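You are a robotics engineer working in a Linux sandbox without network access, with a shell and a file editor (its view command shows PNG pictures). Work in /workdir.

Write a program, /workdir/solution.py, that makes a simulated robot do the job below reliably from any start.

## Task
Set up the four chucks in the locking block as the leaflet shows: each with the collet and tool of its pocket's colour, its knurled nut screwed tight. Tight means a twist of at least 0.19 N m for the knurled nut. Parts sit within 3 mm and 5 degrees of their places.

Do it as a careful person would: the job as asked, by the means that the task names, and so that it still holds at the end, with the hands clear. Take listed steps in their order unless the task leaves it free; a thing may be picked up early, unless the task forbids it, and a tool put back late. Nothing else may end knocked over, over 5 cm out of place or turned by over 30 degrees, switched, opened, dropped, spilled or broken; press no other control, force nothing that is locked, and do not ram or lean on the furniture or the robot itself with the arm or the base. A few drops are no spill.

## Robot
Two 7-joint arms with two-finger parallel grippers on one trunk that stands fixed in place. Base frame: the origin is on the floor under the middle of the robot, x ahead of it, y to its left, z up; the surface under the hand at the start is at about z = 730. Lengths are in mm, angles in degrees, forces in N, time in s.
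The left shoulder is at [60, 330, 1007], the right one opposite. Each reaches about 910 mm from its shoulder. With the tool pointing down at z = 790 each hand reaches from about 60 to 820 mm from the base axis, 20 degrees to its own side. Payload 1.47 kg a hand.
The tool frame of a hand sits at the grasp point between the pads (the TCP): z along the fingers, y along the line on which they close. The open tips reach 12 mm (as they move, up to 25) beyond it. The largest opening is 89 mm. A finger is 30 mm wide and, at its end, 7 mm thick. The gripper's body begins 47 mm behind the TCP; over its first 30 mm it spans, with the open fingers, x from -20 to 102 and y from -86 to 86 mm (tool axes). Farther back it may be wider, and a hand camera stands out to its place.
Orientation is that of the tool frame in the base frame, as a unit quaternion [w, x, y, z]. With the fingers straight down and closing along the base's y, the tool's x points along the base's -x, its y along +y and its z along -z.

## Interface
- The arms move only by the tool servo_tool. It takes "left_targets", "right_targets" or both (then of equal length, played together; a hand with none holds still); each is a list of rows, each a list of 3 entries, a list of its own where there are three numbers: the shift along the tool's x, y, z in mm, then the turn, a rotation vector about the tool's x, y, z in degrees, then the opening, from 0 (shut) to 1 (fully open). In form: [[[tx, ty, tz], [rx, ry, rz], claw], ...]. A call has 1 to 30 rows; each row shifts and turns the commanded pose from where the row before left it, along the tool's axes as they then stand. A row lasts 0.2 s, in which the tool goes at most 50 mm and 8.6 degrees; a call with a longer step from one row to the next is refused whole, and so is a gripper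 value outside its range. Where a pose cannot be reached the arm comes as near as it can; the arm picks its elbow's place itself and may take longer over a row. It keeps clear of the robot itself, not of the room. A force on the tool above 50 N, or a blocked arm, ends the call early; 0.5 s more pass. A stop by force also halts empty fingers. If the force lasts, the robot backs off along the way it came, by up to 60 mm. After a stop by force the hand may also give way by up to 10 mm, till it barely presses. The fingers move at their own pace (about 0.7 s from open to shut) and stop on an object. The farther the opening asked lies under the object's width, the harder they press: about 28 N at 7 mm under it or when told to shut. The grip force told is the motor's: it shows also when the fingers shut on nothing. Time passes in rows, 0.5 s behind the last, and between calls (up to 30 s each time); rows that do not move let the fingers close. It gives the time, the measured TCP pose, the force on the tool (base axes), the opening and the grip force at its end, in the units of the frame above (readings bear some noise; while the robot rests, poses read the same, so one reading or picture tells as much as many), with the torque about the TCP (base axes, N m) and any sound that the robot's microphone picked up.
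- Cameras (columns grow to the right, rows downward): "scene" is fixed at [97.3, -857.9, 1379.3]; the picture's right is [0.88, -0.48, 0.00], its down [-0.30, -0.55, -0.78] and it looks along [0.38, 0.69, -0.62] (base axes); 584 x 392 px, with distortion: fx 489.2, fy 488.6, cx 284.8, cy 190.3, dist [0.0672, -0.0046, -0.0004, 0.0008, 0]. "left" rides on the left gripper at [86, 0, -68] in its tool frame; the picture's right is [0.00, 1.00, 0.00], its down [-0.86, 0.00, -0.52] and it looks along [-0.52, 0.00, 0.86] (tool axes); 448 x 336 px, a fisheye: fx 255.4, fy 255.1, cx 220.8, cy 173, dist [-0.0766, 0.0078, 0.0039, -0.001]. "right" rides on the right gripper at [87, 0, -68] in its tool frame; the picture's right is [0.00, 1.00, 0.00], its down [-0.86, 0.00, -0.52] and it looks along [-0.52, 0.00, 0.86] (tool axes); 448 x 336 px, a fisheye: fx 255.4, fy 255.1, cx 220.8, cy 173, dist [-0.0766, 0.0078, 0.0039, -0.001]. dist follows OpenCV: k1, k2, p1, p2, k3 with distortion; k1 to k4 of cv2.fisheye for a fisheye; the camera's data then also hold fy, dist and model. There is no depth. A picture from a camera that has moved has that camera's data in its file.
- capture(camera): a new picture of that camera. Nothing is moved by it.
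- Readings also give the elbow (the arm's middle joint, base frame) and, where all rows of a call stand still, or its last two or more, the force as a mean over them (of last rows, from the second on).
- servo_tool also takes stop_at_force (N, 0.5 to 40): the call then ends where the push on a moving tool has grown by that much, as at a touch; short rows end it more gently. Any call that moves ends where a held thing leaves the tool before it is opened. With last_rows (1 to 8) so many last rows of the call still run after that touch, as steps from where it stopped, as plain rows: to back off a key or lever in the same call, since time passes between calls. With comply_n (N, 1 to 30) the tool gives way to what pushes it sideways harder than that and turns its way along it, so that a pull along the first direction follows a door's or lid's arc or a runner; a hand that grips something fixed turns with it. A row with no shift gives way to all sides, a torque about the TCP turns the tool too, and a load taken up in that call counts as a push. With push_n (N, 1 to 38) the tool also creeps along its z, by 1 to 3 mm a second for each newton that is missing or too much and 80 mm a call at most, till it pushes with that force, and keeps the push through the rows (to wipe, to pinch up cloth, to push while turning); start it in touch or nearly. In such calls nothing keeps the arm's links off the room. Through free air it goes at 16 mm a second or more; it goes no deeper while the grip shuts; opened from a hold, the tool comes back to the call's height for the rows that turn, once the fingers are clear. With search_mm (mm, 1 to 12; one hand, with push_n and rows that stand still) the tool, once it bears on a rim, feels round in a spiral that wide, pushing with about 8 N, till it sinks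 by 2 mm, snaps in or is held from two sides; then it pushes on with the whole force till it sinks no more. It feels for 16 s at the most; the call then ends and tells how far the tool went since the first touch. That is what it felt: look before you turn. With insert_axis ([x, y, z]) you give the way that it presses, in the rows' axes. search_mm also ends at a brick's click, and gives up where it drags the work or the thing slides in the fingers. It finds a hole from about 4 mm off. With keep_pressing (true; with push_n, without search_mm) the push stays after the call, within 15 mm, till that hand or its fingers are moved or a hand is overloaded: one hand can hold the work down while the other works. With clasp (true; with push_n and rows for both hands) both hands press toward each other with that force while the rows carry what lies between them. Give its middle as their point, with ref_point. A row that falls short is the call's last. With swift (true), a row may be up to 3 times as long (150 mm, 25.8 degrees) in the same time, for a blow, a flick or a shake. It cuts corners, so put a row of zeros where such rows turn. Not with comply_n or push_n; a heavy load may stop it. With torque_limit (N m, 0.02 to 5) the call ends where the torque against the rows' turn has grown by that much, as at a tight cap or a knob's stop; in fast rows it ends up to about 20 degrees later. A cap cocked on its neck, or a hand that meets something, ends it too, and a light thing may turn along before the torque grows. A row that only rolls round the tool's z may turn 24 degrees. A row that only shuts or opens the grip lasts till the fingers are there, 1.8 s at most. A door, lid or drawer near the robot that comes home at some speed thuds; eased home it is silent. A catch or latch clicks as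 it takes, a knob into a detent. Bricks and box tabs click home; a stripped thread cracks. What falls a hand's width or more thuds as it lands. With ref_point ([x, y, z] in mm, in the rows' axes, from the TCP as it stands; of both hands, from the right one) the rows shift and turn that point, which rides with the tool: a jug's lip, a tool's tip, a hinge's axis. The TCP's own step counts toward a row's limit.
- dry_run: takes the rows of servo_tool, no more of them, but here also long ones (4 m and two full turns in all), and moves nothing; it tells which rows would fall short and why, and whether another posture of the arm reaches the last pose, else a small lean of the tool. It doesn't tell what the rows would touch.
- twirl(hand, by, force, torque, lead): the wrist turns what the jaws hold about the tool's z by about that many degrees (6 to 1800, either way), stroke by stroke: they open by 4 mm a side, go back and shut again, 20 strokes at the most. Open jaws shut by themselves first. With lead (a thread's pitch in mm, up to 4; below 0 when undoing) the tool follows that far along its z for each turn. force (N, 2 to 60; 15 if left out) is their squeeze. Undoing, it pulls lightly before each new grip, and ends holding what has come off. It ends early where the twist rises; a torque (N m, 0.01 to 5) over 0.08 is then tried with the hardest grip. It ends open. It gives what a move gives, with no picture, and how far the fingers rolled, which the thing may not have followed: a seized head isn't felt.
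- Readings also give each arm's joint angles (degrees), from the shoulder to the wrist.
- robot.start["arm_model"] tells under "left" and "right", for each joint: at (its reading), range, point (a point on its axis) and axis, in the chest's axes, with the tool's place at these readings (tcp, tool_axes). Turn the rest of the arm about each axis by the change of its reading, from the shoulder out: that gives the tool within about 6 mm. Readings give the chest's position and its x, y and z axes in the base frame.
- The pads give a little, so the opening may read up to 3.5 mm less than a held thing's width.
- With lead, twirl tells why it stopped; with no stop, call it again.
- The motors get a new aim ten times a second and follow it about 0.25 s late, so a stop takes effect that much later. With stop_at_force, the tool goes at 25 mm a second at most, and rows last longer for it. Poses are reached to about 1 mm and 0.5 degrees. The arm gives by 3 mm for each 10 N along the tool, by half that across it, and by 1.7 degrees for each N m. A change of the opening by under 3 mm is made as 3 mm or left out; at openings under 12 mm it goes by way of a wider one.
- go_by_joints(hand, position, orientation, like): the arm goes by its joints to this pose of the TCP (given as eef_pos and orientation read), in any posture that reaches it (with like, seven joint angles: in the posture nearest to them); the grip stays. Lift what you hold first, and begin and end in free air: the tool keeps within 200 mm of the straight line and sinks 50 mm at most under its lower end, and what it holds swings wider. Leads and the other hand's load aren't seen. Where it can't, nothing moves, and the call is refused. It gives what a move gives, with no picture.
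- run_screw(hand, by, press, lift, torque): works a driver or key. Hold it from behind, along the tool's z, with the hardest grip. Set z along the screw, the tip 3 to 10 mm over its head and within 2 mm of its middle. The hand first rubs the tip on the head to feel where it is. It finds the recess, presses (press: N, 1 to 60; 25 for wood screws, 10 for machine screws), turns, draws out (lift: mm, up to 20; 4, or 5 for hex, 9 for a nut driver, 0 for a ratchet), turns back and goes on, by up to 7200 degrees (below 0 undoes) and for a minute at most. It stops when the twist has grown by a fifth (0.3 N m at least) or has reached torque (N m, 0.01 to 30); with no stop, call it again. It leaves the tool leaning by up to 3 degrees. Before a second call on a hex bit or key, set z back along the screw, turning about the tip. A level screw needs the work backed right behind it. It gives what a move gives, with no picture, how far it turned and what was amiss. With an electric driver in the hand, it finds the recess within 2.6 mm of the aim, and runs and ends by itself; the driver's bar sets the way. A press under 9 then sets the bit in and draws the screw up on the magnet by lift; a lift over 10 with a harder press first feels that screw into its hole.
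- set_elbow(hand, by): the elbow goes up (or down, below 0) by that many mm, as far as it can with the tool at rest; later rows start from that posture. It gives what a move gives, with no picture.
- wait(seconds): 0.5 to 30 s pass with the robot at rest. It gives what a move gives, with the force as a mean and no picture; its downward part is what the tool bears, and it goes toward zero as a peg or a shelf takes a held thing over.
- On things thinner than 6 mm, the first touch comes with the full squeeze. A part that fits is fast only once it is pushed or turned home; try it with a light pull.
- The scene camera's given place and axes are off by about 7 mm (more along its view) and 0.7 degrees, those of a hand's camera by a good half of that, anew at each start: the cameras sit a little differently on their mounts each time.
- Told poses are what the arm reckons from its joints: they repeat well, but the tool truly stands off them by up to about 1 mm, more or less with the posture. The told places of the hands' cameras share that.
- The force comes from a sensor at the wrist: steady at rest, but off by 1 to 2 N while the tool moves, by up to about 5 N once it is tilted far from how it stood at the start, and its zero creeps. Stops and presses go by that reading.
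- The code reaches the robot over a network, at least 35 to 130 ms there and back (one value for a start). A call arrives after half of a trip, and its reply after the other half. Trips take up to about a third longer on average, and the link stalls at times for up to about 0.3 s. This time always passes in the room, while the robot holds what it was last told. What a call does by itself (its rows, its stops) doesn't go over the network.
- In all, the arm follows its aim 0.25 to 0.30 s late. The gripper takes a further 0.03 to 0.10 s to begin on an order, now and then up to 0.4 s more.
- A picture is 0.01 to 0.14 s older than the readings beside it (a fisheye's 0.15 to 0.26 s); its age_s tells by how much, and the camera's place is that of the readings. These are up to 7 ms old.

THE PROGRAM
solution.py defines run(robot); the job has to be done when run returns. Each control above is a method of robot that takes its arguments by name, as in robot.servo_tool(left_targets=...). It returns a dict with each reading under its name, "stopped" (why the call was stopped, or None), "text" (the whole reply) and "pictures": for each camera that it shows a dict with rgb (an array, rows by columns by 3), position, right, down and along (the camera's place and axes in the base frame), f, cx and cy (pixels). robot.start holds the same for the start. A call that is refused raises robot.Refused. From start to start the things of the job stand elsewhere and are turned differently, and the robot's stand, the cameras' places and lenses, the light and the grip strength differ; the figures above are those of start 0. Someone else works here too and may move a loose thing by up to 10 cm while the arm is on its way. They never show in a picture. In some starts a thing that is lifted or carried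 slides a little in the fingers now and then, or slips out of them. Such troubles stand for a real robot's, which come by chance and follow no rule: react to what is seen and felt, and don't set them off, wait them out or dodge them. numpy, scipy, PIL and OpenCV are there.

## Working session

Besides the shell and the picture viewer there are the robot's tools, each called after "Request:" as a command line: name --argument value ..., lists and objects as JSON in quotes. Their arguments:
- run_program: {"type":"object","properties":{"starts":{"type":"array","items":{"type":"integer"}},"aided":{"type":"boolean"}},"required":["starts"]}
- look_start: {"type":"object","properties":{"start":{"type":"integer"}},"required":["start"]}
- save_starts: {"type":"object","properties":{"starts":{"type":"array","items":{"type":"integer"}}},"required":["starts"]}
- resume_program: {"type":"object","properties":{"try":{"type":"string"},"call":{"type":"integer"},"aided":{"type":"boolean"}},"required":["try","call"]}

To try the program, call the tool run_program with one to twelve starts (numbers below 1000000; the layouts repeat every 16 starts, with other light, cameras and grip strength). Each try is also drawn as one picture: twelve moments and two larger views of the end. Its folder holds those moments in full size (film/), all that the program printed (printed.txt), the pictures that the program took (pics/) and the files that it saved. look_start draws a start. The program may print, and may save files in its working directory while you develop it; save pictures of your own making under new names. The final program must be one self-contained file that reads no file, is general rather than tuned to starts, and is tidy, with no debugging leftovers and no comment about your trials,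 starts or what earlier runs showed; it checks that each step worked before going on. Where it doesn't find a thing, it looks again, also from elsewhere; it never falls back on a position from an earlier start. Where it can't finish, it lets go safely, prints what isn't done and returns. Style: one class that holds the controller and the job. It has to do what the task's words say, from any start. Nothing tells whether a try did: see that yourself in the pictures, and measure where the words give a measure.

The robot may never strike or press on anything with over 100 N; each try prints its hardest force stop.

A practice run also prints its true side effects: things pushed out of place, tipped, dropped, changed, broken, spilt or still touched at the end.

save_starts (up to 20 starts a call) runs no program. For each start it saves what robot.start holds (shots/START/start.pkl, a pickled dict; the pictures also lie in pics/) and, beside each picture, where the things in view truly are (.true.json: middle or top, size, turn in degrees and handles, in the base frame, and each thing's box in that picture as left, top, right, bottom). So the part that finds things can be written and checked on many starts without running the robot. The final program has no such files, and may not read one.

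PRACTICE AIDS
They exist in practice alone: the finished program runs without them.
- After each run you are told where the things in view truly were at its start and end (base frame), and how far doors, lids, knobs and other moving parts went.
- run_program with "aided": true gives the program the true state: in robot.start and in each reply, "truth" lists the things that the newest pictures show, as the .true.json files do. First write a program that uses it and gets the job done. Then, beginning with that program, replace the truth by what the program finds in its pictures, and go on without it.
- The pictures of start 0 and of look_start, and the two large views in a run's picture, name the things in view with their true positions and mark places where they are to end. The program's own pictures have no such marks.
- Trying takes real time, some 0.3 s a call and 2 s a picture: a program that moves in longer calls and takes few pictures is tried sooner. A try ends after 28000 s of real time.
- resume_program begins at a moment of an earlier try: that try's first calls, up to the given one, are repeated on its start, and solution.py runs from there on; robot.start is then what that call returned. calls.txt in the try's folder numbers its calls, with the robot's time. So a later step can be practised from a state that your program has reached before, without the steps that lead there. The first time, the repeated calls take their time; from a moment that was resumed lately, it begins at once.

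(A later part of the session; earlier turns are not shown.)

```bash
cd /workdir/src; cat s0_head.py s1_geom.py
```

```text
"""Set up four collet chucks in the locking block: chucks, collets, tools, then nuts.

Lengths are in mm and angles in degrees. A pose is a 4 x 4 matrix. Unless said otherwise it is given in
the site frame, whose origin lies on the board under the middle of the block, with y along the block.
A part's own frame has its origin at the end that goes in first, z along its axis and, for a chuck,
x through the two slots of its flange.
"""
from functools import lru_cache
from itertools import product
from types import SimpleNamespace as Record

import cv2
import numpy as np
from scipy import ndimage
from scipy.optimize import least_squares
from scipy.spatial.transform import Rotation

cv2.setNumThreads(1)

SIDES = {'left': 1, 'right': -1}
FULL_OPENING = 88.8
UP = np.array([0.0, 0.0, 1.0])

RED, YELLOW, GREEN, BLUE, BLACK, STEEL, TABLE, WOOD, WHITE, GREY, FLANK, UNKNOWN = range(12)
COLOURS = ('red', 'yellow', 'green', 'blue')

# The fixtures on the board: x range, y range, top, and what the top and the sides look like.
TABLE_TOP, BLOCK_TOP, STAND_TOP = -12.0, 54.0, 51.5
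BOARD = (-190, 130, -400, 400, 0.0, WOOD, WOOD)
BLOCK = (-40, 40, -155, 155, BLOCK_TOP, GREY, FLANK)
STAND = (-84, 69, 211, 364, STAND_TOP, WHITE, FLANK)
STRIP = (-163, -127, 137, 353, 7.5, WHITE, FLANK)
RACK = (24, 56, -371, -189, 24.0, WHITE, FLANK)
POCKETS = [(0.0, 112.5 - 75 * k) for k in range(4)]
RACK_HOLES = [(40.0, y) for y in (-305, -355, -255, -205)]
STAND_HOLES = list(product((-50.0, 35.0), (245.0, 330.0)))
STRIP_HOLES = [(-145.0, 155.0 + 60 * k) for k in range(4)]
KEYS = [(x - 3.8, x + 3.8, y - 7.3, y + 7.3, BLOCK_TOP + 5, BLACK, BLACK)
        for x in (-21.3, 21.3) for _, y in POCKETS]
CLAMPS = [(x - 13, x + 13, y - 13, y + 13, 10.0, BLACK, BLACK) for x in (-34, 34) for y in (-150, 150)]
FIXTURES = [BOARD, BLOCK, STAND, STRIP, RACK] + KEYS + CLAMPS
TABLE_EDGES = ((-240, -630), (500, 630))
LEAFLET = Record(width=420.0, length=304.0, lean=30.0)

# Outlines of the parts, round from the lower end: radius, height, and the look from there to the next.
OUTLINES = {
    ('chuck', None): ((0, 0, STEEL), (8.8, 0, STEEL), (15.9, 48.4, BLACK), (23, 48.4, BLACK), (23, 64.4, BLACK),
                      (16, 64.4, STEEL), (15.8, 92, STEEL), (13, 92, STEEL), (9, 68, STEEL), (0, 68, STEEL)),
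    ('nut', None): ((15.5, 0, BLACK), (21, 0, BLACK), (21, 20, BLACK), (19, 22, BLACK), (11, 22, BLACK),
                    (11, 16, BLACK), (15.5, 12, BLACK), (15.5, 0, BLACK)),
    **{('collet', c): ((r, 0, STEEL), (9, 0, STEEL), (12.5, 24, c), (12.5, 30, c), (10, 30, c), (10, 34, c),
                       (r + 0.5, 34, UNKNOWN), (r, 0, UNKNOWN)) for c, r in enumerate((3, 4, 5, 6))},
    **{('tool', c): ((0, 0, STEEL), (r, 0, STEEL), (r, 36, c), (r, 52, STEEL), (r, end - point, STEEL), (0, end, STEEL))
       for c, r, end, point in ((RED, 3, 92, 2), (YELLOW, 4, 94, 1), (BLUE, 6, 82, 6))},
    ('tool', GREEN): ((0, 0, STEEL), (5, 0, STEEL), (5, 36, GREEN), (5, 52, BLACK), (5, 70, BLACK), (2, 71, BLACK),
                      (2, 78, BLACK), (0, 78, BLACK)),
}
SLOT_HALF_WIDTH = 8.2

# How each material shows in a picture: the middle and the spread of its tints (see tints).
TINTS = (
    (RED, (-0.6, 0.63, -0.14), (0.35, 0.2, 0.08)), (YELLOW, (-0.35, 0.1, 0.6), (0.33, 0.045, 0.2)),
    (GREEN, (-0.62, -0.55, 0.2), (0.33, 0.17, 0.09)), (BLUE, (-0.6, -0.3, -0.63), (0.33, 0.1, 0.11)),
    (BLACK, (-1.4, -0.01, -0.06), (0.33, 0.03, 0.06)), (BLACK, (-1.3, -0.06, -0.17), (0.33, 0.025, 0.04)),
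    (BLACK, (-0.92, -0.095, -0.235), (0.25, 0.022, 0.025)),
    (STEEL, (-0.5, -0.01, -0.03), (0.18, 0.025, 0.04)), (STEEL, (-0.45, -0.057, -0.136), (0.27, 0.025, 0.04)),
    (STEEL, (-0.25, -0.1, -0.21), (0.36, 0.022, 0.03)), (STEEL, (-0.6, -0.17, -0.28), (0.28, 0.045, 0.05)),
    (TABLE, (-0.43, -0.28, -0.39), (0.12, 0.028, 0.025)), (TABLE, (-0.75, -0.24, -0.34), (0.2, 0.04, 0.04)),
    (WOOD, (-0.03, 0.0, 0.0), (0.14, 0.012, 0.025)), (WOOD, (-0.5, 0.012, 0.02), (0.22, 0.018, 0.03)),
    (WHITE, (0.2, -0.08, -0.176), (0.14, 0.014, 0.02)), (GREY, (0.1, -0.1, -0.227), (0.17, 0.014, 0.02)),
    (FLANK, (-0.45, -0.026, -0.073), (0.2, 0.022, 0.04)),
)
FULL_EVIDENCE = 25
# Each part is sought by its most telling patch: the patch's height along the part's axis.
PATCH_HEIGHT = {'chuck': 56.0, 'collet': 29.0, 'tool': 44.0, 'nut': 11.0}
# For each kind, in the leaflet's order. Taking: the stretch of it that the pads may hold, and the heights on it that
# the hand may aim at. Placing: the height of its lower end once seated, the push that it gets, and, counted from
# the seat, where a try begins, where it is home, where it can no longer fall out, and where it may be let go.
KINDS = {
    'chuck': Record(zone=(66, 92), aims=(80, 85), seat=6.0, push=10.0, mouth=9.0, home=2.5, caught=9.0, drop=0.0),
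    'collet': Record(zone=(24, 30), aims=(28.5, 32), seat=76.0, push=4.0, mouth=16.0, home=13.0, caught=13.0, drop=12.0),
    'tool': Record(zone=(46, 70), aims=(62,), seat=76.0, push=4.0, mouth=36.5, home=22.0, caught=22.0, drop=8.0),
    'nut': Record(zone=(3, 20), aims=(16, 12), seat=93.0, push=5.0, mouth=8.0, home=2.5, caught=2.5, drop=2.0),
}
# Where a part that catches is tried next: shifts toward and across the camera, and a turn about its axis.
SHIFTED_TRIES = [(x, y, 0) for x, y in ((0, 0), (-1.5, 0), (1.5, 0), (0, 1.4), (0, -1.4), (-3, 0), (3, 0), (-1.7, 1.5),
                                        (1.7, -1.5), (-1.7, -1.5), (1.7, 1.5), (-4.5, 0), (4.5, 0))]
TURNED_TRIES = [(0, 0, turn) for turn in (0, 3, -3, 6, -6, 9, -9)]
THREAD_LEAD, NUT_TRAVEL, NUT_TWIST = 1.5, 5.0, 0.3
# The gripper's body, its camera and the wrist, as boxes in the tool frame.
BODY_BOXES = [((-20, -55, -80), (20, 55, -47)), ((66, -23, -95), (106, 23, -50)), ((-39, -60, -150), (39, 60, -77)),
              ((30, -14, -165), (98, 14, -92)), ((-46, -46, -290), (46, 46, -150))]
MAP_CORNER, MAP_SHAPE, MAP_CELL = np.array([-420, -760]), (500, 760), 2.0


# ---------------------------------------------------------------------------------------------- geometry

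def unit(v):
    v = np.asarray(v, float)
    return v / np.maximum(np.linalg.norm(v, axis=-1, keepdims=True), 1e-9)


def pose(position=(0, 0, 0), turn=(0, 0, 0)):
    """The pose at a position, turned by a rotation vector."""
    frame = np.eye(4)
    frame[:3, :3] = Rotation.from_rotvec(np.array(turn, float), degrees=True).as_matrix()
    frame[:3, 3] = position
    return frame


def turned(axis, angle):
    return pose(turn=angle * np.eye(3)['xyz'.index(axis)])


def pose_along(position, z_axis, x_hint=(1.0, 0.01, 0.02)):
    """The pose at a position with the given z, and x as near to a hint as can be."""
    frame = pose(position)
    y_axis = unit(np.cross(z_axis, x_hint))
    frame[:3, :3] = np.stack([np.cross(y_axis, unit(z_axis)), y_axis, unit(z_axis)], 1)
    return frame


def inverse(frame):
    return np.linalg.inv(frame)


def carried(frame, points):
    """Points given in a frame (or in each of many), in the frame's parent."""
    if frame.ndim == 2:
        return np.asarray(points) @ frame[:3, :3].T + frame[:3, 3]
    return np.asarray(points) @ frame[:, :3, :3].transpose(0, 2, 1) + frame[:, None, :3, 3]


def turn_between(a, b):
    """The rotation vector, in a's axes, that takes pose a to pose b."""
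    return Rotation.from_matrix(a[:3, :3].T @ b[:3, :3]).as_rotvec(degrees=True)


def angle_between(u, v):
    return np.degrees(np.arccos(np.clip(np.sum(unit(u) * unit(v), -1), -1, 1)))


def grid(*axes):
    return np.stack(np.meshgrid(*axes, indexing='ij'), -1).reshape(-1, len(axes)).astype(float)


def box_skin(low, high, spacing):
    """Points on the faces of a box."""
    points = grid(*[np.linspace(a, b, int(np.ceil(abs(b - a) / spacing)) + 1) for a, b in zip(low, high)])
    return points[(np.isclose(points, low) | np.isclose(points, high)).any(1)]


def circle(centre, radius, count):
    """Points on a level circle, and the tangents there."""
    angles = (np.arange(count) + 0.5) * 2 * np.pi / count
    radial = np.stack([np.cos(angles), np.sin(angles), 0 * angles], 1)
    return np.hstack([np.asarray(centre) + radius * radial, np.cross(UP, radial)])


def line(start, end, count):
    """Points on a line, and the tangents there."""
    start, end = np.array(start, float), np.array(end, float)
    points = start + (np.arange(count)[:, None] + 0.5) / count * (end - start)
    return np.hstack([points, np.tile(unit(end - start), (count, 1))])


def cast_on_part(model, origins, rays, slots=True):
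    """How far rays go till they meet a part (all in its own frame), and what they meet."""
    (ox, oy, oz), (dx, dy, dz) = np.broadcast_to(origins, rays.shape).T, rays.T
    dz = np.where(np.abs(dz) < 1e-6, 1e-6, dz)
    depth, look = np.full(len(rays), np.inf), np.full(len(rays), UNKNOWN)
    outline = OUTLINES[model]
    for (r0, z0, material), (r1, z1, _) in zip(outline, outline[1:]):
        if z0 == z1:
            t = (z0 - oz) / dz
            radius = np.hypot(ox + t * dx, oy + t * dy)
            hits = [(t, (radius - r0) * (radius - r1) <= 0)]
        else:
            slope = (r1 - r0) / (z1 - z0)
            base, gain = r0 + slope * (oz - z0), slope * dz
            a, b = dx * dx + dy * dy - gain * gain + 1e-12, ox * dx + oy * dy - base * gain
            square = b * b - a * (ox * ox + oy * oy - base * base)
            root = np.sqrt(np.maximum(square, 0))
            hits = [(t, (square > 0) & ((oz + t * dz - z0) * (oz + t * dz - z1) <= 0))
                    for t in ((-b - root) / a, (root - b) / a)]
        for t, met in hits:
            if slots and model[0] == 'chuck' and material == BLACK:
                met &= np.abs(oy + t * dy) > SLOT_HALF_WIDTH
            met &= (t > 0) & (t < depth)
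            depth[met], look[met] = t[met], material
    return depth, look


def cast_on_box(box, origin, rays):
    """How far rays go till they meet a fixture, and whether they meet its top."""
    near, far = np.zeros(len(rays), np.float32), np.full(len(rays), np.inf, np.float32)
    for k, span in enumerate((box[0:2], box[2:4], (TABLE_TOP, box[4]))):
        a, b = [np.float32(side - origin[k]) / rays[:, k] for side in span]
        entry = np.minimum(a, b)
        near, far = np.maximum(near, entry), np.minimum(far, np.maximum(a, b))
    return np.where(near < far, near, np.inf), entry >= near


@lru_cache(None)
def length_of(model):
    return max(z for _, z, _ in OUTLINES[model])


def top_of(part):
    return carried(part.pose, skin_of(part.model, 4.0))[:, 2].max()


@lru_cache(None)
def skin_of(model, spacing=2.0):
    """Points all over a part."""
    outline = np.array(OUTLINES[model], float)[:, :2]
    rings = np.vstack([np.linspace(a, b, int(np.linalg.norm(b - a) / spacing) + 2)[:-1]
                       for a, b in zip(outline, outline[1:])])
    return np.vstack([circle(z * UP, r, int(2 * np.pi * r / spacing) + 1)[:, :3] for r, z in rings])


def finger_tip(width):
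    """How far the finger tips reach beyond the tool's origin at an opening."""
    return np.sqrt(55 ** 2 - (width / 2 - 9) ** 2) - 29.9


def finger_boxes(width):
    """The fingers' blades, ribs, knuckles and links, as boxes in the tool frame."""
    tip, half = finger_tip(width), width / 2
    boxes = [((-16, half, tip - 42), (16, half + 7, tip)),
             ((-10, half + 7, tip - 42), (10, half + 15, tip - 7)),
             ((-18, max(half - 8, 0), tip - 56), (18, half + 18, tip - 39)),
             ((-9, max(half - 8, 0), -75), (9, half + 33, tip - 54))]
    return [(np.multiply(low, (1, s, 1)), np.multiply(high, (1, s, 1))) for low, high in boxes for s in (1, -1)]


# ---------------------------------------------------------------------------------------------- pictures

def project(view, points):
    """Pixel places of points in a hand camera's picture."""
    local = (points - view.eye[:3, 3]) @ view.eye[:3, :3]
    radius = np.hypot(local[..., 0], local[..., 1]) + 1e-9
    angle = np.minimum(np.arctan2(radius, local[..., 2]), 1.5)
    f, centre, dist = view.lens
    square = angle * angle
    scale = angle * (1 + square * (dist[0] + square * (dist[1] + square * (dist[2] + square * dist[3])))) / radius
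    return local[..., :2] * scale[..., None] * f + centre


@lru_cache(4)
def lens_rays(lens, shape):
    """The direction of each pixel in the camera's own axes."""
    f, centre, dist = lens
    plane = (grid(np.arange(shape[0]), np.arange(shape[1]))[:, ::-1] - centre) / f
    bent = angle = np.linalg.norm(plane, axis=1) + 1e-9
    for _ in range(12):
        angle = bent / np.polyval(list(dist[::-1]) + [1], angle ** 2)
    rays = np.column_stack([plane * (np.sin(angle) / bent)[:, None], np.cos(angle)])
    return rays.reshape(shape + (3,)).astype(np.float32)


def sample(image, pixels, border=0):
    """An image's values at pixel places of any shape."""
    flat = pixels.reshape(-1, 2).astype(np.float32)
    padded = np.resize(flat, (len(flat) // 256 + 1, 256, 2))
    values = cv2.remap(image, padded, None, cv2.INTER_LINEAR, borderValue=border)
    return values.reshape((-1,) + image.shape[2:])[:len(flat)].reshape(pixels.shape[:-1] + image.shape[2:])


def hull_mask(view, clouds):
    """The pixels that any of some convex clouds of points covers."""
    mask = np.zeros(view.rgb.shape[:2], np.uint8)
    for cloud in clouds:
        cv2.fillConvexPoly(mask, cv2.convexHull(np.round(project(view, cloud)).astype(np.int32)), 1)
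    return mask > 0


def matched_edges(view, contour, reach):
    """Those of a contour's points that have an edge within some pixels: the points, the edges, their normals."""
    pixels = project(view, contour[:, :3])
    normals = unit(project(view, contour[:, :3] + 0.1 * contour[:, 3:]) - pixels)[:, ::-1] * (-1, 1)
    steps = np.arange(-reach - 1, reach + 1.01, 0.5)
    profile = sample(view.smooth, pixels[:, None] + steps[:, None] * normals[:, None]).astype(np.float32) / 256
    slope = np.linalg.norm(profile[:, 2:] - profile[:, :-2], axis=2)
    peak, rows = slope[:, 1:-1].argmax(1) + 1, np.arange(len(pixels))
    before, top, after = slope[rows, peak - 1], slope[rows, peak], slope[rows, peak + 1]
    offset = steps[peak + 1] + 0.25 * np.clip((before - after) / np.minimum(before - 2 * top + after, -1e-6), -2, 2)
    edges = pixels + offset[:, None] * normals
    found = (top >= before) & (top >= after) & (top > 6) & (sample(view.clear, edges) > 0)
    return contour[found, :3], edges[found], normals[found]


def edge_misses(view, points, edges, normals):
    return np.sum((project(view, points) - edges) * normals, 1)
```

```bash
cd /workdir/src; cat s2_see.py
```

```text
def fixture_contour():
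    """The edges of the fixtures' tops, as points with tangents."""
    pieces = []
    for x0, x1, y0, y1, z, _, _ in (BOARD, BLOCK, STAND, STRIP, RACK):
        pieces += [line((x, y0, z), (x, y1, z), (y1 - y0) // 16) for x in (x0, x1)]
        pieces += [line((x0, y, z), (x1, y, z), (x1 - x0) // 12) for y in (y0, y1)]
    for x, y in POCKETS:
        rim = circle((x, y, BLOCK_TOP), 15.8, 24)
        pieces += [rim[np.abs(rim[:, 0]) < 12], line((-29, y - 17, BLOCK_TOP), (-29, y + 17, BLOCK_TOP), 6)]
        pieces += [line((-31, y + side, BLOCK_TOP), (-37, y + side, BLOCK_TOP), 2) for side in (-20, 20)]
    pieces += [circle((x, y, STAND_TOP), 16.2, 12) for x, y in STAND_HOLES]
    return np.vstack(pieces)


def fixture_backdrop(view, leaflet):
    """For each pixel, how far off the bare table, fixture or leaflet is, and what it looks like there."""
    origin = view.eye[:3, 3]
    rays = view.rays.reshape(-1, 3) @ view.eye[:3, :3].T.astype(np.float32) + np.float32(1e-9)
    depth = np.float32(TABLE_TOP - origin[2]) / np.minimum(rays[:, 2], -0.05)
    look = np.full(len(rays), TABLE, np.uint8)
    for box in FIXTURES:
        skin = box_skin((box[0], box[2], TABLE_TOP), (box[1], box[3], box[4]), 60)
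        near = np.flatnonzero(cv2.dilate(hull_mask(view, [skin]).astype(np.uint8), None, iterations=2))
        distance, on_top = cast_on_box(box, origin, rays[near])
        first = distance < depth[near]
        depth[near[first]], look[near[first]] = distance[first], np.where(on_top[first], box[5], box[6])
    x, y, z = (origin.astype(np.float32) + depth[:, None] * rays).T
    (x0, y0), (x1, y1) = TABLE_EDGES
    look[(x < x0 + 5) | (x > x1) | (y < y0 + 5) | (y > y1 - 5)] = UNKNOWN
    for holes, top, radius, inside in ((POCKETS, BLOCK_TOP, 15.8, BLACK), (STAND_HOLES, STAND_TOP, 16.2, UNKNOWN),
                                       (STRIP_HOLES, STRIP[4], 10.7, FLANK), (RACK_HOLES, RACK[4], 6, UNKNOWN)):
        level = np.flatnonzero(np.abs(z - top) < 0.1)
        for hole in holes:
            look[level[np.hypot(x[level] - hole[0], y[level] - hole[1]) < radius]] = inside
    for colour, (_, middle) in enumerate(POCKETS):
        look[(np.abs(y - middle) < 20) & (np.abs(x + 35) < 6) & (z > BLOCK_TOP - 30) & (z < BLOCK_TOP + 1)] = colour
    if leaflet is not None:
        local, heading = carried(inverse(leaflet), origin), rays @ leaflet[:3, :3].astype(np.float32)
        distance = -local[0] / np.maximum(heading[:, 0], 1e-3)
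        across, up = local[1] + distance * heading[:, 1], local[2] + distance * heading[:, 2]
        met = (distance > 0) & (distance < depth) & (np.abs(across) < LEAFLET.width / 2 + 5) & (up < LEAFLET.length)
        depth[met], look[met] = distance[met], UNKNOWN
    return depth.reshape(view.clear.shape), look.reshape(view.clear.shape)


def sprite(view, part):
    """The pixels round a part in a view, with its depth and look at each."""
    cloud = carried(part.pose, skin_of(part.model, 8.0))
    where = np.nonzero(cv2.dilate(hull_mask(view, [cloud]).astype(np.uint8), None))
    eye = inverse(part.pose) @ view.eye
    return (where,) + cast_on_part(part.model, eye[:3, 3], view.rays[where] @ eye[:3, :3].T, part.slots_known)


def tints(rgb, wood):
    """Brightness and two hue ratios of colours, as logarithms and against the colour of the board."""
    ratio = np.log((rgb + np.float32(12)) / (np.float32(wood) + 12))
    return ratio @ np.array([[1 / 3, 1, 0], [1 / 3, -1, 1], [1 / 3, 0, -1]], np.float32)


def make_view(hand, picture, width):
    """A picture with its lens, the told place of its camera and the pixels that the fingers leave clear."""
    rgb = np.ascontiguousarray(picture['rgb'], np.uint8)
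    mount = pose(picture['position'])
    mount[:3, :3] = Rotation.from_matrix(np.column_stack([picture[k] for k in ('right', 'down', 'along')])).as_matrix()
    lens = (picture['f'], picture['fy']), (picture['cx'], picture['cy']), tuple(picture['dist'])
    smooth = (cv2.GaussianBlur(rgb.astype(np.float32), (0, 0), 0.8) * 256).astype(np.uint16)
    return Record(hand=hand, rgb=rgb, smooth=smooth, mount=mount, lens=lens, width=width,
                  rays=lens_rays(lens, rgb.shape[:2]))


def clear_pixels(view, tool, margin):
    """Where a picture shows neither the hand's own fingers nor the dark rim of the lens."""
    clouds = [carried(tool, box_skin(low, high, 12)) for low, high in finger_boxes(view.width)]
    hidden = hull_mask(view, clouds).astype(np.uint8)
    hidden[-12:] = 1
    hidden[view.rays[..., 2] < 0.52] = 1
    hidden[0] = hidden[:, [0, -1]] = 1
    return 1 - cv2.dilate(hidden, None, iterations=margin)


def likeness(view, wood):
    """For each material, ten times the log likelihood of each pixel."""
    tint = np.moveaxis(tints(view.smooth / np.float32(256), wood), -1, 0)
    density = np.full((UNKNOWN + 1,) + view.clear.shape, 1, np.float32)
    for material, middle, spread in TINTS:
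        square = sum(((t - m) / s) ** 2 for t, m, s in zip(tint, middle, spread))
        density[material] += (1 + square / 6) ** -4.5 / np.float32(np.prod(spread))
    return (10 * np.log(density)).astype(np.int8)


def stage(view, parts):
    """Set how strongly each pixel speaks for each material of a part, over the fixtures and the given parts."""
    depth, look = view.bare_depth.copy(), view.bare_look.copy()
    sprites = {}
    for part in parts:
        key = part.pose.tobytes()
        where, distance, met = sprites[key] = view.sprites.get(key) or sprite(view, part)
        first = distance < depth[where]
        depth[where], look[where] = np.where(first, distance, depth[where]), np.where(first, met, look[where])
    expected = view.like[:TABLE].max(0) - FULL_EVIDENCE
    for shift in ((0, 0), (2, 0), (-2, 0), (0, 2), (0, -2)):
        expected = np.maximum(expected, np.take_along_axis(view.like, np.roll(look, shift, (0, 1))[None], 0)[0])
    view.evidence = np.maximum(view.like[:TABLE] - expected, -FULL_EVIDENCE)
    view.open_to = np.where((look != UNKNOWN) & (view.clear > 0), depth + 3, 0).astype(np.float16)
    view.depth, view.sprites = depth.astype(np.float16), sprites


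def pixels_in_sight(view, points):
    """Rows and columns of points, and whether the view has anything to say about each."""
    columns, rows = np.moveaxis(np.rint(project(view, points)).astype(np.int32), -1, 0)
    rows, columns = rows.clip(0, view.clear.shape[0] - 1), columns.clip(0, view.clear.shape[1] - 1)
    offset = points - view.eye[:3, 3]
    return rows, columns, np.einsum('...k,...k', offset, offset) < view.open_to[rows, columns].astype(np.float32) ** 2


@lru_cache(None)
def aspects(model, count=200):
    """What is seen of a part from every third degree off its axis: points, their materials and the area of each."""
    length, step = length_of(model), 0.5 if model[0] == 'tool' else 1.0
    radius = max(r for r, _, _ in OUTLINES[model])
    reach = np.hypot(radius, length / 2)
    plane = grid(np.arange(-reach, reach, step), np.arange(step / 2 - radius, radius, step), [200])
    points, materials, areas = [], [], []
    for angle in range(0, 181, 3):
        frame = pose(UP * length / 2) @ turned('y', angle)
        origins, rays = carried(frame, plane), np.tile(-frame[:3, 2], (len(plane), 1))
        depth, look = cast_on_part(model, origins, rays, slots=False)
        met = np.flatnonzero(look != UNKNOWN)
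        chosen = met[(np.arange(count) * 0.618034 % 1 * len(met)).astype(int)]
        points.append((origins + depth.clip(0, 400)[:, None] * rays)[chosen] - UP * PATCH_HEIGHT[model[0]])
        materials.append(look[chosen])
        areas.append(len(met) * step * step / count)
    return np.float32(points), np.array(materials), np.array(areas)


def weigh(model, patches, axes, views, count=200):
    """For many placings of a part: the area that speaks for it less that against it, and the area in sight."""
    points, materials, areas = aspects(model)
    score, sight, total = np.zeros(len(axes)), np.zeros(len(axes)), 1e-9
    for view in views:
        toward = unit(view.eye[:3, 3] - patches)
        aspect = np.rint(angle_between(toward, axes) / 3).astype(int)
        side = unit(np.cross(axes, toward))
        frames = np.stack([np.cross(side, axes), side, axes], 1)
        rows, columns, seen = pixels_in_sight(view, points[aspect, :count] @ frames + patches[:, None])
        weight = 1 / max(np.linalg.norm(view.eye[:3, 3] - patches[0]), 150)
        area = weight * areas[aspect] * points.shape[1] / count
        score += area * (view.evidence[materials[aspect, :count], rows, columns] * seen).sum(1) / FULL_EVIDENCE
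        sight += area * seen.sum(1)
        total += weight
    return score / total, sight / total


def best_views(views, point, count):
    """The nearest views that show a point."""
    showing = [view for view in views if pixels_in_sight(view, point + 8 * UP)[2]]
    return sorted(showing, key=lambda view: np.linalg.norm(view.eye[:3, 3] - point))[:count]


def map_cells(points):
    """The cells of a height map in which points lie."""
    cells = ((points[..., :2] - MAP_CORNER.astype(points.dtype)) / MAP_CELL + 0.5).astype(np.int32)
    return cells[..., 0].clip(0, MAP_SHAPE[0] - 1), cells[..., 1].clip(0, MAP_SHAPE[1] - 1)


@lru_cache(None)
def fixture_map():
    """The heights of the table and the fixtures, with their holes open."""
    x, y = (np.indices(MAP_SHAPE).T * MAP_CELL + MAP_CORNER).T
    height = np.full(MAP_SHAPE, TABLE_TOP, np.float32)
    for x0, x1, y0, y1, top, _, _ in FIXTURES:
        height[(x >= x0) & (x <= x1) & (y >= y0) & (y <= y1) & (height < top)] = top
    for holes, radius in ((POCKETS, 17.5), (STAND_HOLES, 17.5), (STRIP_HOLES, 12), (RACK_HOLES, 8)):
        for hole in holes:
            height[np.hypot(x - hole[0], y - hole[1]) < radius] = 0
    return height


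def height_over_fixtures(points):
    """How far a cloud of points (or each of many) could sink till it meets the table or a fixture."""
    return (points[..., 2] - fixture_map()[map_cells(points)]).min(-1)


def merit(model, patches, axes, views, count=200):
    """How well many placings of a part fit the views, less a charge for sinking into a fixture or floating."""
    score, sight = weigh(model, patches, axes, views, count)
    side = unit(np.cross(axes, (0.01, 0.02, 1)) + (1e-3, 0, 0))
    skin = (skin_of(model, 8.0) - UP * PATCH_HEIGHT[model[0]]) * (0.9, 0.9, 1)
    gap = height_over_fixtures(skin @ np.stack([np.cross(side, axes), side, axes], 1) + patches[:, None])
    return score - sight * np.minimum(0.02 * np.maximum(-2 - gap, 0) + 0.01 * np.maximum(gap - 4, 0), 0.3)


def climb(model, patch, axis, views, shift, lean, rounds=10):
    """Improve a part's placing by random tries in ever finer steps."""
    random = np.random.default_rng(0)
    for step in np.geomspace(1, 0.15, rounds):
        noise = random.normal(size=(24, 6)) * step
        noise = np.vstack([np.zeros(6), noise, -noise])
        patches, axes = patch + noise[:, :3] * shift, unit(axis + noise[:, 3:] * np.radians(lean))
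        elite = np.argsort(-merit(model, patches, axes, views, 200 if step < 0.4 else 80))[:7]
        patch, axis = patches[elite].mean(0), unit(axes[elite].mean(0))
    return patch, axis


def new_part(model, patch, axis):
    frame = pose_along(patch - PATCH_HEIGHT[model[0]] * axis, axis)
    return Record(model=model, pose=frame, slots_known=False, seated=False)


def patch_of(part):
    return carried(part.pose, UP * PATCH_HEIGHT[part.model[0]])


def support(part, views):
    """The area that speaks for a part where it is believed to be, and the area in sight."""
    return [value[0] for value in weigh(part.model, patch_of(part)[None], part.pose[None, :3, 2], views)]


@lru_cache(None)
def directions(count=90):
    """Unit vectors spread evenly over the sphere."""
    z, angle = np.linspace(1, -1, count), np.arange(count) * 2.399963
    return np.column_stack([np.sqrt(1 - z * z) * np.cos(angle), np.sqrt(1 - z * z) * np.sin(angle), z])


def fit_at(model, seed, views):
    """The best pose of a part with its patch near a point."""
    axes = directions()
    axes = axes[np.argsort(-weigh(model, np.tile(seed, (len(axes), 1)), axes, views, 80)[0])]
    other = axes[angle_between(axes, axes[0]) > 60][0]
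    starts = ((UP, 7.0, 0.0), (axes[0], 6.0, 14.0), (other, 6.0, 14.0))
    patches, axes = np.stack([climb(model, seed, axis, views, *steps) for axis, *steps in starts], 1)
    best = np.argmax(merit(model, patches, axes, views) * (1.05, 1, 1))
    return new_part(model, patches[best], axes[best])


def seeds(materials, views):
    """For each material, the points over the table at which the views agree in showing it."""
    xs, ys = [np.arange(low, high, 5) for low, high in zip(*TABLE_EDGES)]
    floor = grid(xs[xs < 300], ys, [0])
    floor[:, 2] = ndimage.grey_closing(fixture_map(), 21)[map_cells(floor)]
    lifts = np.array([5, 13, 21, 29, 44, 56])
    points = (floor + lifts[:, None, None] * UP).astype(np.float32)
    votes, voters = np.zeros((len(materials),) + points.shape[:2], np.float32), np.full(points.shape[:2], 0.5)
    for view in views:
        rows, columns, seen = pixels_in_sight(view, points)
        votes += (view.evidence[:, rows, columns][materials] > FULL_EVIDENCE / 2) * seen
        voters += seen
    found = {}
    for material, vote in zip(materials, votes):
        share = (vote / voters * (voters > 2)).reshape(len(lifts), -1, len(ys))
        share = ndimage.gaussian_filter(share, (0, 1, 1) if material != BLACK else (0, 2, 2))
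        peaks = np.flatnonzero((share == ndimage.maximum_filter(share, (3, 7, 7))) & (share > 0.15))
        peaks = peaks[np.argsort(-share.ravel()[peaks])][:16 if material == BLACK else 3]
        found[material] = points.reshape(-1, 3)[peaks].astype(float)
    return found
```

```bash
cd /workdir/src; cat s3_fine.py s3_plan.py
```

```text
@lru_cache(None)
def rims_of(model, slots):
    """The circles at the corners of a part's outline, and the edges of a chuck's slots."""
    rims = np.vstack([circle(z * UP, r, int(2 * r) + 8) for r, z in sorted({v[:2] for v in OUTLINES[model]}) if r > 2])
    if model[0] != 'chuck' or not slots:
        return rims
    rims = rims[(np.hypot(rims[:, 0], rims[:, 1]) < 17) | (np.abs(rims[:, 1]) > SLOT_HALF_WIDTH)]
    walls = [line((x * 15, y * SLOT_HALF_WIDTH, z), (x * 21, y * SLOT_HALF_WIDTH, z), 4)
             for x, y, z in product((1, -1), (1, -1), (48.4, 64.4))]
    walls += [line((x * 21.5, y * SLOT_HALF_WIDTH, z), (x * 21.5, y * SLOT_HALF_WIDTH, z + 5), 2)
              for x, y, z in product((1, -1), (1, -1), (48.4, 59.4))]
    return np.vstack([rims] + walls)


def contour_of(part, view):
    """The rims and flanks of a part that a view shows, as points with tangents in the site."""
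    eye = (inverse(part.pose) @ view.eye)[:3, 3]
    pieces, outline = [rims_of(part.model, part.slots_known)], OUTLINES[part.model]
    for (r0, z0, _), (r1, z1, _) in zip(outline, outline[1:]):
        if z1 - z0 > 3:
            cosine = (r0 + (r1 - r0) / (z1 - z0) * (eye[2] - z0)) / (np.hypot(eye[0], eye[1]) + 1e-9)
            for side in (1, -1) if abs(cosine) < 1 else ():
                angle = np.arctan2(eye[1], eye[0]) + side * np.arccos(cosine)
                radial = np.array([np.cos(angle), np.sin(angle), 0])
                pieces.append(line(r0 * radial + z0 * UP, r1 * radial + z1 * UP, int((z1 - z0) / 3)))
    contour = np.vstack(pieces)
    if part.model[0] == 'chuck' and part.slots_known:
        contour = contour[(np.abs(contour[:, 0]) < 21.6) | (np.abs(contour[:, 1]) > SLOT_HALF_WIDTH)]
    distance = np.linalg.norm(contour[:, :3] - eye, axis=1)
    shown = cast_on_part(part.model, eye, unit(contour[:, :3] - eye), part.slots_known)[0] > distance - 1.5
    contour = np.hstack([carried(part.pose, contour[:, :3]), contour[:, 3:] @ part.pose[:3, :3].T])
    rows, columns, _ = pixels_in_sight(view, contour[:, :3])
    return contour[shown & (view.clear[rows, columns] > 0) & (view.depth[rows, columns] > distance - 5)]


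def moved(part, frame):
    return Record(**{**vars(part), 'pose': frame})


def polish(part, views, slack, axes=None, reaches=(4, 3, 2, 1.5)):
    """Fit a part's pose to the edges in views, and tell which share of its contour has an edge on it.

    Slack is how far the pose may be off: three shifts and three turns, in the given axes or the site's.
    """
    pivot = pose(patch_of(part))
    pivot[:3, :3] = np.eye(3) if axes is None else axes[:3, :3]
    first, slack = inverse(pivot) @ part.pose, np.array(slack, float)
    values, share = np.zeros(6), 0.0

    def change(values):
        return pivot @ pose(values[:3] * slack[:3], values[3:] * slack[3:])

    for reach in reaches:
        contours = [contour_of(part, view) for view in views]
        matches = [(view, *matched_edges(view, contour, reach)) for view, contour in zip(views, contours) if len(contour)]
        if not matches:
            break
        back = inverse(change(values))

        def misses(values):
            shift = change(values) @ back
            return np.concatenate([edge_misses(view, carried(shift, points), *rest) for view, points, *rest in matches])

        miss = misses(values)
        slopes = np.column_stack([(misses(values + step) - miss) / 0.01 for step in np.eye(6) * 0.01])
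        step = np.zeros(6)
        for _ in range(5):
            weights = 0.5 / (1 + ((miss + slopes @ step) / (0.3 * reach)) ** 2)
            step = -np.linalg.solve(slopes.T * weights @ slopes + np.eye(6), slopes.T * weights @ miss + values)
        values = values + step
        part = moved(part, change(values) @ first)
        share = np.sum(np.exp(-(miss + slopes @ step) ** 2)) / sum(map(len, contours))
    return part, share


def find_slots(part, views):
    """The chuck turned about its axis till the slots in its flange lie as the views show."""
    angles, score = np.arange(0, 180, 4), np.zeros(45)
    for view in views:
        where, distance, look = sprite(view, Record(**{**vars(part), 'slots_known': False}))
        flange = tuple(index[(look == BLACK) & (distance < view.open_to[where])][::3] for index in where)
        black, steel = view.evidence[BLACK][flange], view.evidence[STEEL][flange]
        for k, angle in enumerate(angles):
            eye = inverse(part.pose @ turned('z', angle)) @ view.eye
            look = cast_on_part(part.model, eye[:3, 3], view.rays[flange] @ eye[:3, :3].T)[1]
            score[k] += black[look == BLACK].sum() + steel[look == STEEL].sum()
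    smooth = ndimage.gaussian_filter1d(score, 1.0, mode='wrap')
    return Record(**{**vars(part), 'pose': part.pose @ turned('z', angles[smooth.argmax()]), 'slots_known': True})


def set_down(part, axis):
    """The part with the given axis, its patch where it was, lowered onto the fixtures."""
    frame = pose_along(patch_of(part) - PATCH_HEIGHT[part.model[0]] * axis, axis, part.pose[:3, 0] + 0.01 * part.pose[:3, 1])
    frame[2, 3] -= height_over_fixtures(carried(frame, skin_of(part.model) * (0.85, 0.85, 1)))
    return moved(part, frame)


def settle(part, views, seats):
    """The pose near a part's rough one that fits the views best, and how well; a standing or seated one is favoured."""
    starts = [part]
    if part.model[0] == 'nut':
        axes = [-part.pose[:3, 2], -UP] + [carried(turned(a, t), UP) for a in 'xy' for t in (27, -27)]
        starts += [new_part(part.model, patch_of(part), axis) for axis in axes]
    fits = [polish(start, views, (4, 4, 4, 15, 15, 15)) for start in starts]
    for rest in [set_down(part, UP)] + [moved(part, seat.pose) for seat in seats]:
        if np.linalg.norm(patch_of(rest) - patch_of(part)) < 10:
            rest, share = polish(rest, views, (4, 4, 0.3, 0, 0, 0))
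            fits.append((rest, share * 1.12))
    scores = [support(fit, views) for fit, _ in fits]
    return fits[np.argmax([share * (1 + score / (sight + 1)) for (_, share), (score, sight) in zip(fits, scores)])]


def fit_in_hand(part, view):
    """The pose of a held part: much as it is believed to be, unless the view fits far better once it has slid."""
    kept, kept_share = polish(part, [view], (0.15, 0.5, 0.15, 0.5, 0.1, 1), view.tool, (3, 2))
    grip, rivals = view.tool @ pose(15 * UP), []
    for x, z, turn in product((0,), (0, -5, 5, 11), (0, -7, 7, -15, 15)):
        start = moved(part, grip @ pose((x, 0, z), (0, turn, 0)) @ inverse(grip) @ part.pose)
        fit, share = polish(start, [view], (0.5, 0.5, 1.5, 0.5, 2, 2), view.tool, (6, 3, 2))
        rivals.append((fit, share - 0.003 * part_gap(fit, part)))
    best, share = max(rivals, key=lambda rival: rival[1])
    return (best, share, kept_share) if share > kept_share + 0.22 else (kept, share, kept_share)


def part_gap(a, b):
    """How far the ends of two placings of a part lie apart."""
    ends = UP * [[0], [max(length_of(a.model), 40)]]
    return np.linalg.norm(carried(a.pose, ends) - carried(b.pose, ends), axis=1).max()


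def with_slots(part, views):
    """The part with, if it is a chuck, the turn of its slots worked out."""
    if part.model[0] != 'chuck':
        return part
    part = find_slots(part, views)
    return polish(part, views, (1, 1, 0.1, 0, 0, 4), part.pose, (2, 1.5))[0]


def is_standing(part):
    return angle_between(part.pose[:3, 2], UP) < 2


# ---------------------------------------------------------------------------------------------- room and reach

def raised(frame, by):
    return pose(UP * by) @ frame


def terrain(leaflet, parts):
    """Height maps of all that is on the table, widened for the fingers, for the hand's body and for the arm."""
    width = LEAFLET.width / 2 + 10 if leaflet is not None else 450
    leaflet = pose((150, 0, TABLE_TOP)) @ turned('y', LEAFLET.lean) if leaflet is None else leaflet
    clouds = [carried(leaflet, grid([-10, 0], np.arange(-width, width, 3), np.arange(0, LEAFLET.length, 3)))]
    cloud = np.vstack(clouds + [carried(part.pose, skin_of(part.model)) for part in parts])
    height = fixture_map().copy()
    np.maximum.at(height, map_cells(cloud), cloud[:, 2])
    fine, wide, far = [cv2.dilate(height, cv2.getStructuringElement(shape, (size, size)))
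                       for shape, size in ((cv2.MORPH_CROSS, 3), (cv2.MORPH_ELLIPSE, 11), (cv2.MORPH_RECT, 49))]
    return Record(fine=fine, wide=wide, far=far)


def room_over(height, frames, points):
    """For each of many poses, how far the points that it carries stay over a height map."""
    placed = carried(frames.astype(np.float32), points.astype(np.float32))
    return (placed[..., 2] - height[map_cells(placed)]).min(-1)


@lru_cache(None)
def finger_points(width):
    return np.vstack([box_skin(low, high, 5 if high[2] > finger_tip(width) - 10 else 8)
                      for low, high in finger_boxes(width)])


@lru_cache(None)
def body_points():
    return np.vstack([box_skin(low, high, 14 if high[2] > -100 else 24) for low, high in BODY_BOXES])


def hand_room(ground, frames, widths):
    """How far the hand could sink from each of many poses, at any of some openings."""
    fingers = np.vstack([finger_points(round(width)) for width in widths])
    return np.minimum(room_over(ground.fine, frames, fingers), room_over(ground.wide, frames, body_points()))


def letting_go(ground, model, seat, places):
    """For many tool poses at a seat: what it costs to let go there, and how far short of them the hand must stay."""
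    width = grip_width(model)
    drop = np.maximum(1 - hand_room(ground, places, (width, width + 9)), 0)
    return np.where(drop <= KINDS[model[0]].drop * seat.final, 1.5 * drop + seat.cost, np.inf), drop


def turns_about_z(first=0.0):
    return np.array([turned('z', first + 15 * k) for k in range(24)])


def turn_angles(frames, frame):
    """By how much each of many poses is turned against one."""
    return np.degrees(np.arccos(np.clip((np.sum(frames[:, :3, :3] * frame[:3, :3], (1, 2)) - 1) / 2, -1, 1)))


def grip_width(model):
    zone = KINDS[model[0]].zone
    outline = np.array(OUTLINES[model])
    return 2 * outline[(outline[:, 1] >= zone[0] - 3) & (outline[:, 1] <= zone[1]), 0].max() \
        if model[0] != 'chuck' else 32.0


@lru_cache(None)
def grips(model):
    """The ways to hold a part, the best first: a cost, the hand's slant to the part's axis, its pose on the part."""
    kind, width = KINDS[model[0]], grip_width(model)
    tip, heights, skin = finger_tip(width), np.arange(*kind.zone) + 0.5, skin_of(model, 3.0)
    boxes = [np.sort(box, 0) for box in finger_boxes(width + 1.5) + BODY_BOXES]
    found = []
    for slant, aim, across, deep in product(range(-105, 106, 15), kind.aims, (0, -6, 6, -11, 11), (3, 6, 11)):
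        frame = pose(UP * aim) @ turned('y', 180 + slant) @ pose((-across, 0, deep - tip))
        x, _, z = carried(inverse(frame), heights[:, None] * UP).T
        held = np.mean((np.abs(x) < 14) & (z < tip - 1.5) & (z > tip - 38))
        points = carried(inverse(frame), skin)
        if held < 0.2 or any(((points > low - (2, 0, 2)) & (points < high + (2, 0, 2))).all(1).any() for low, high in boxes):
            continue
        found.append((abs(slant) / 3 + 15 * (1 - held) + abs(across) * (0.3 if slant == 0 else 0.1) + deep / 50,
                      slant, frame))
    return sorted(found, key=lambda grip: grip[0])


def arm_chain(model, joints):
    """For many postures: a point on each joint's axis, the axes, and the tool's pose, in the chest's frame."""
    turn, shift = np.tile(np.eye(3), (len(joints), 1, 1)), np.zeros((len(joints), 3))
    points, axes = [], []
    for axis, point, angles in zip(unit(model['axis']), np.array(model['point']), np.radians(joints - model['at']).T):
        points.append(turn @ point + shift)
        axes.append(turn @ axis)
        turn = turn @ Rotation.from_rotvec(angles[:, None] * axis).as_matrix()
        shift = points[-1] - turn @ point
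    tools = np.tile(np.eye(4), (len(joints), 1, 1))
    tools[:, :3, :3], tools[:, :3, 3] = turn @ np.transpose(model['tool_axes']), turn @ np.array(model['tcp']) + shift
    return np.stack(points, 1), np.stack(axes, 1), tools


def arm_postures(model, side, goals, joints=None, rounds=30):
    """Postures with the elbow up for many tool poses in the chest's frame, and whether each gets there."""
    if joints is None:
        outward = goals[:, :3, 3] - 240 * goals[:, :3, 2] - model['point'][0]
        bearing, camera = [np.degrees(np.arctan2(v[:, 1], v[:, 0]))
                           for v in (outward, goals[:, :3, 0] * -goals[:, 2:3, 2] + goals[:, :3, 2] * goals[:, 2:3, 0])]
        joints = np.tile([0.0, 10, 0, 100, 0, 60, 0], (len(goals), 1))
        joints[:, 0], joints[:, 6] = -side * bearing, (side * ((camera - bearing + 180) % 360 - 180)).clip(-150, 150)
    low, high = np.transpose(model['range'])
    for left in range(rounds, 0, -1):
        points, axes, tools = arm_chain(model, joints)
        twist = Rotation.from_matrix(goals[:, :3, :3] @ tools[:, :3, :3].transpose(0, 2, 1)).as_rotvec()
        error = np.hstack([(goals - tools)[:, :3, 3] / 300, twist])[..., None]
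        rates = np.concatenate([np.cross(axes, tools[:, None, :3, 3] - points) / 300, axes], 2)
        wish = np.radians(joints * (0, 0, -0.5, 0, 0, 0, 0))[..., None] * (left > 8)
        jacobian = rates.transpose(0, 2, 1)
        step = (rates @ np.linalg.solve(jacobian @ rates + 1e-3 * np.eye(6), error - jacobian @ wish) + wish)[..., 0]
        step *= np.minimum(1, 0.4 / np.abs(step).max(1, keepdims=True).clip(1e-9))
        joints = (joints + np.degrees(step)).clip(low + (8, 8, 8, 30, 8, 8, 12), high - (8, 8, 8, 10, 8, 8, 12))
    return joints, np.linalg.norm(error[..., 0], axis=1) < 0.003


def strain(joints):
    """A cost for postures that leave the arm little freedom."""
    return (np.maximum(np.abs(joints[:, 6]) - 100, 0) / 8 + np.abs(joints[:, 6]) / 90 + np.abs(joints[:, 4]) / 30
            + np.maximum(55 - joints[:, 3], 0) / 4 + np.maximum(joints[:, 3] - 150, 0) / 4 + np.abs(joints[:, 2]) / 10)


def squared(hold):
    """A part's pose in the tool frame once the pads have brought its axis into the plane between them."""
    grip = carried(hold, UP * np.dot(hold[:3, 2], 15 * UP - hold[:3, 3]))
    frame = pose_along((0, 0, 0), hold[:3, 2] * (1, 0, 1), hold[:3, 0])
    frame[:3, 3] = grip * (1, 0, 1) - frame[:3, 2] * np.dot(grip - hold[:3, 3], hold[:3, 2])
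    return frame


def name_of(part):
    kind, colour = part.model
    return kind if colour is None else COLOURS[colour] + ' ' + kind
```

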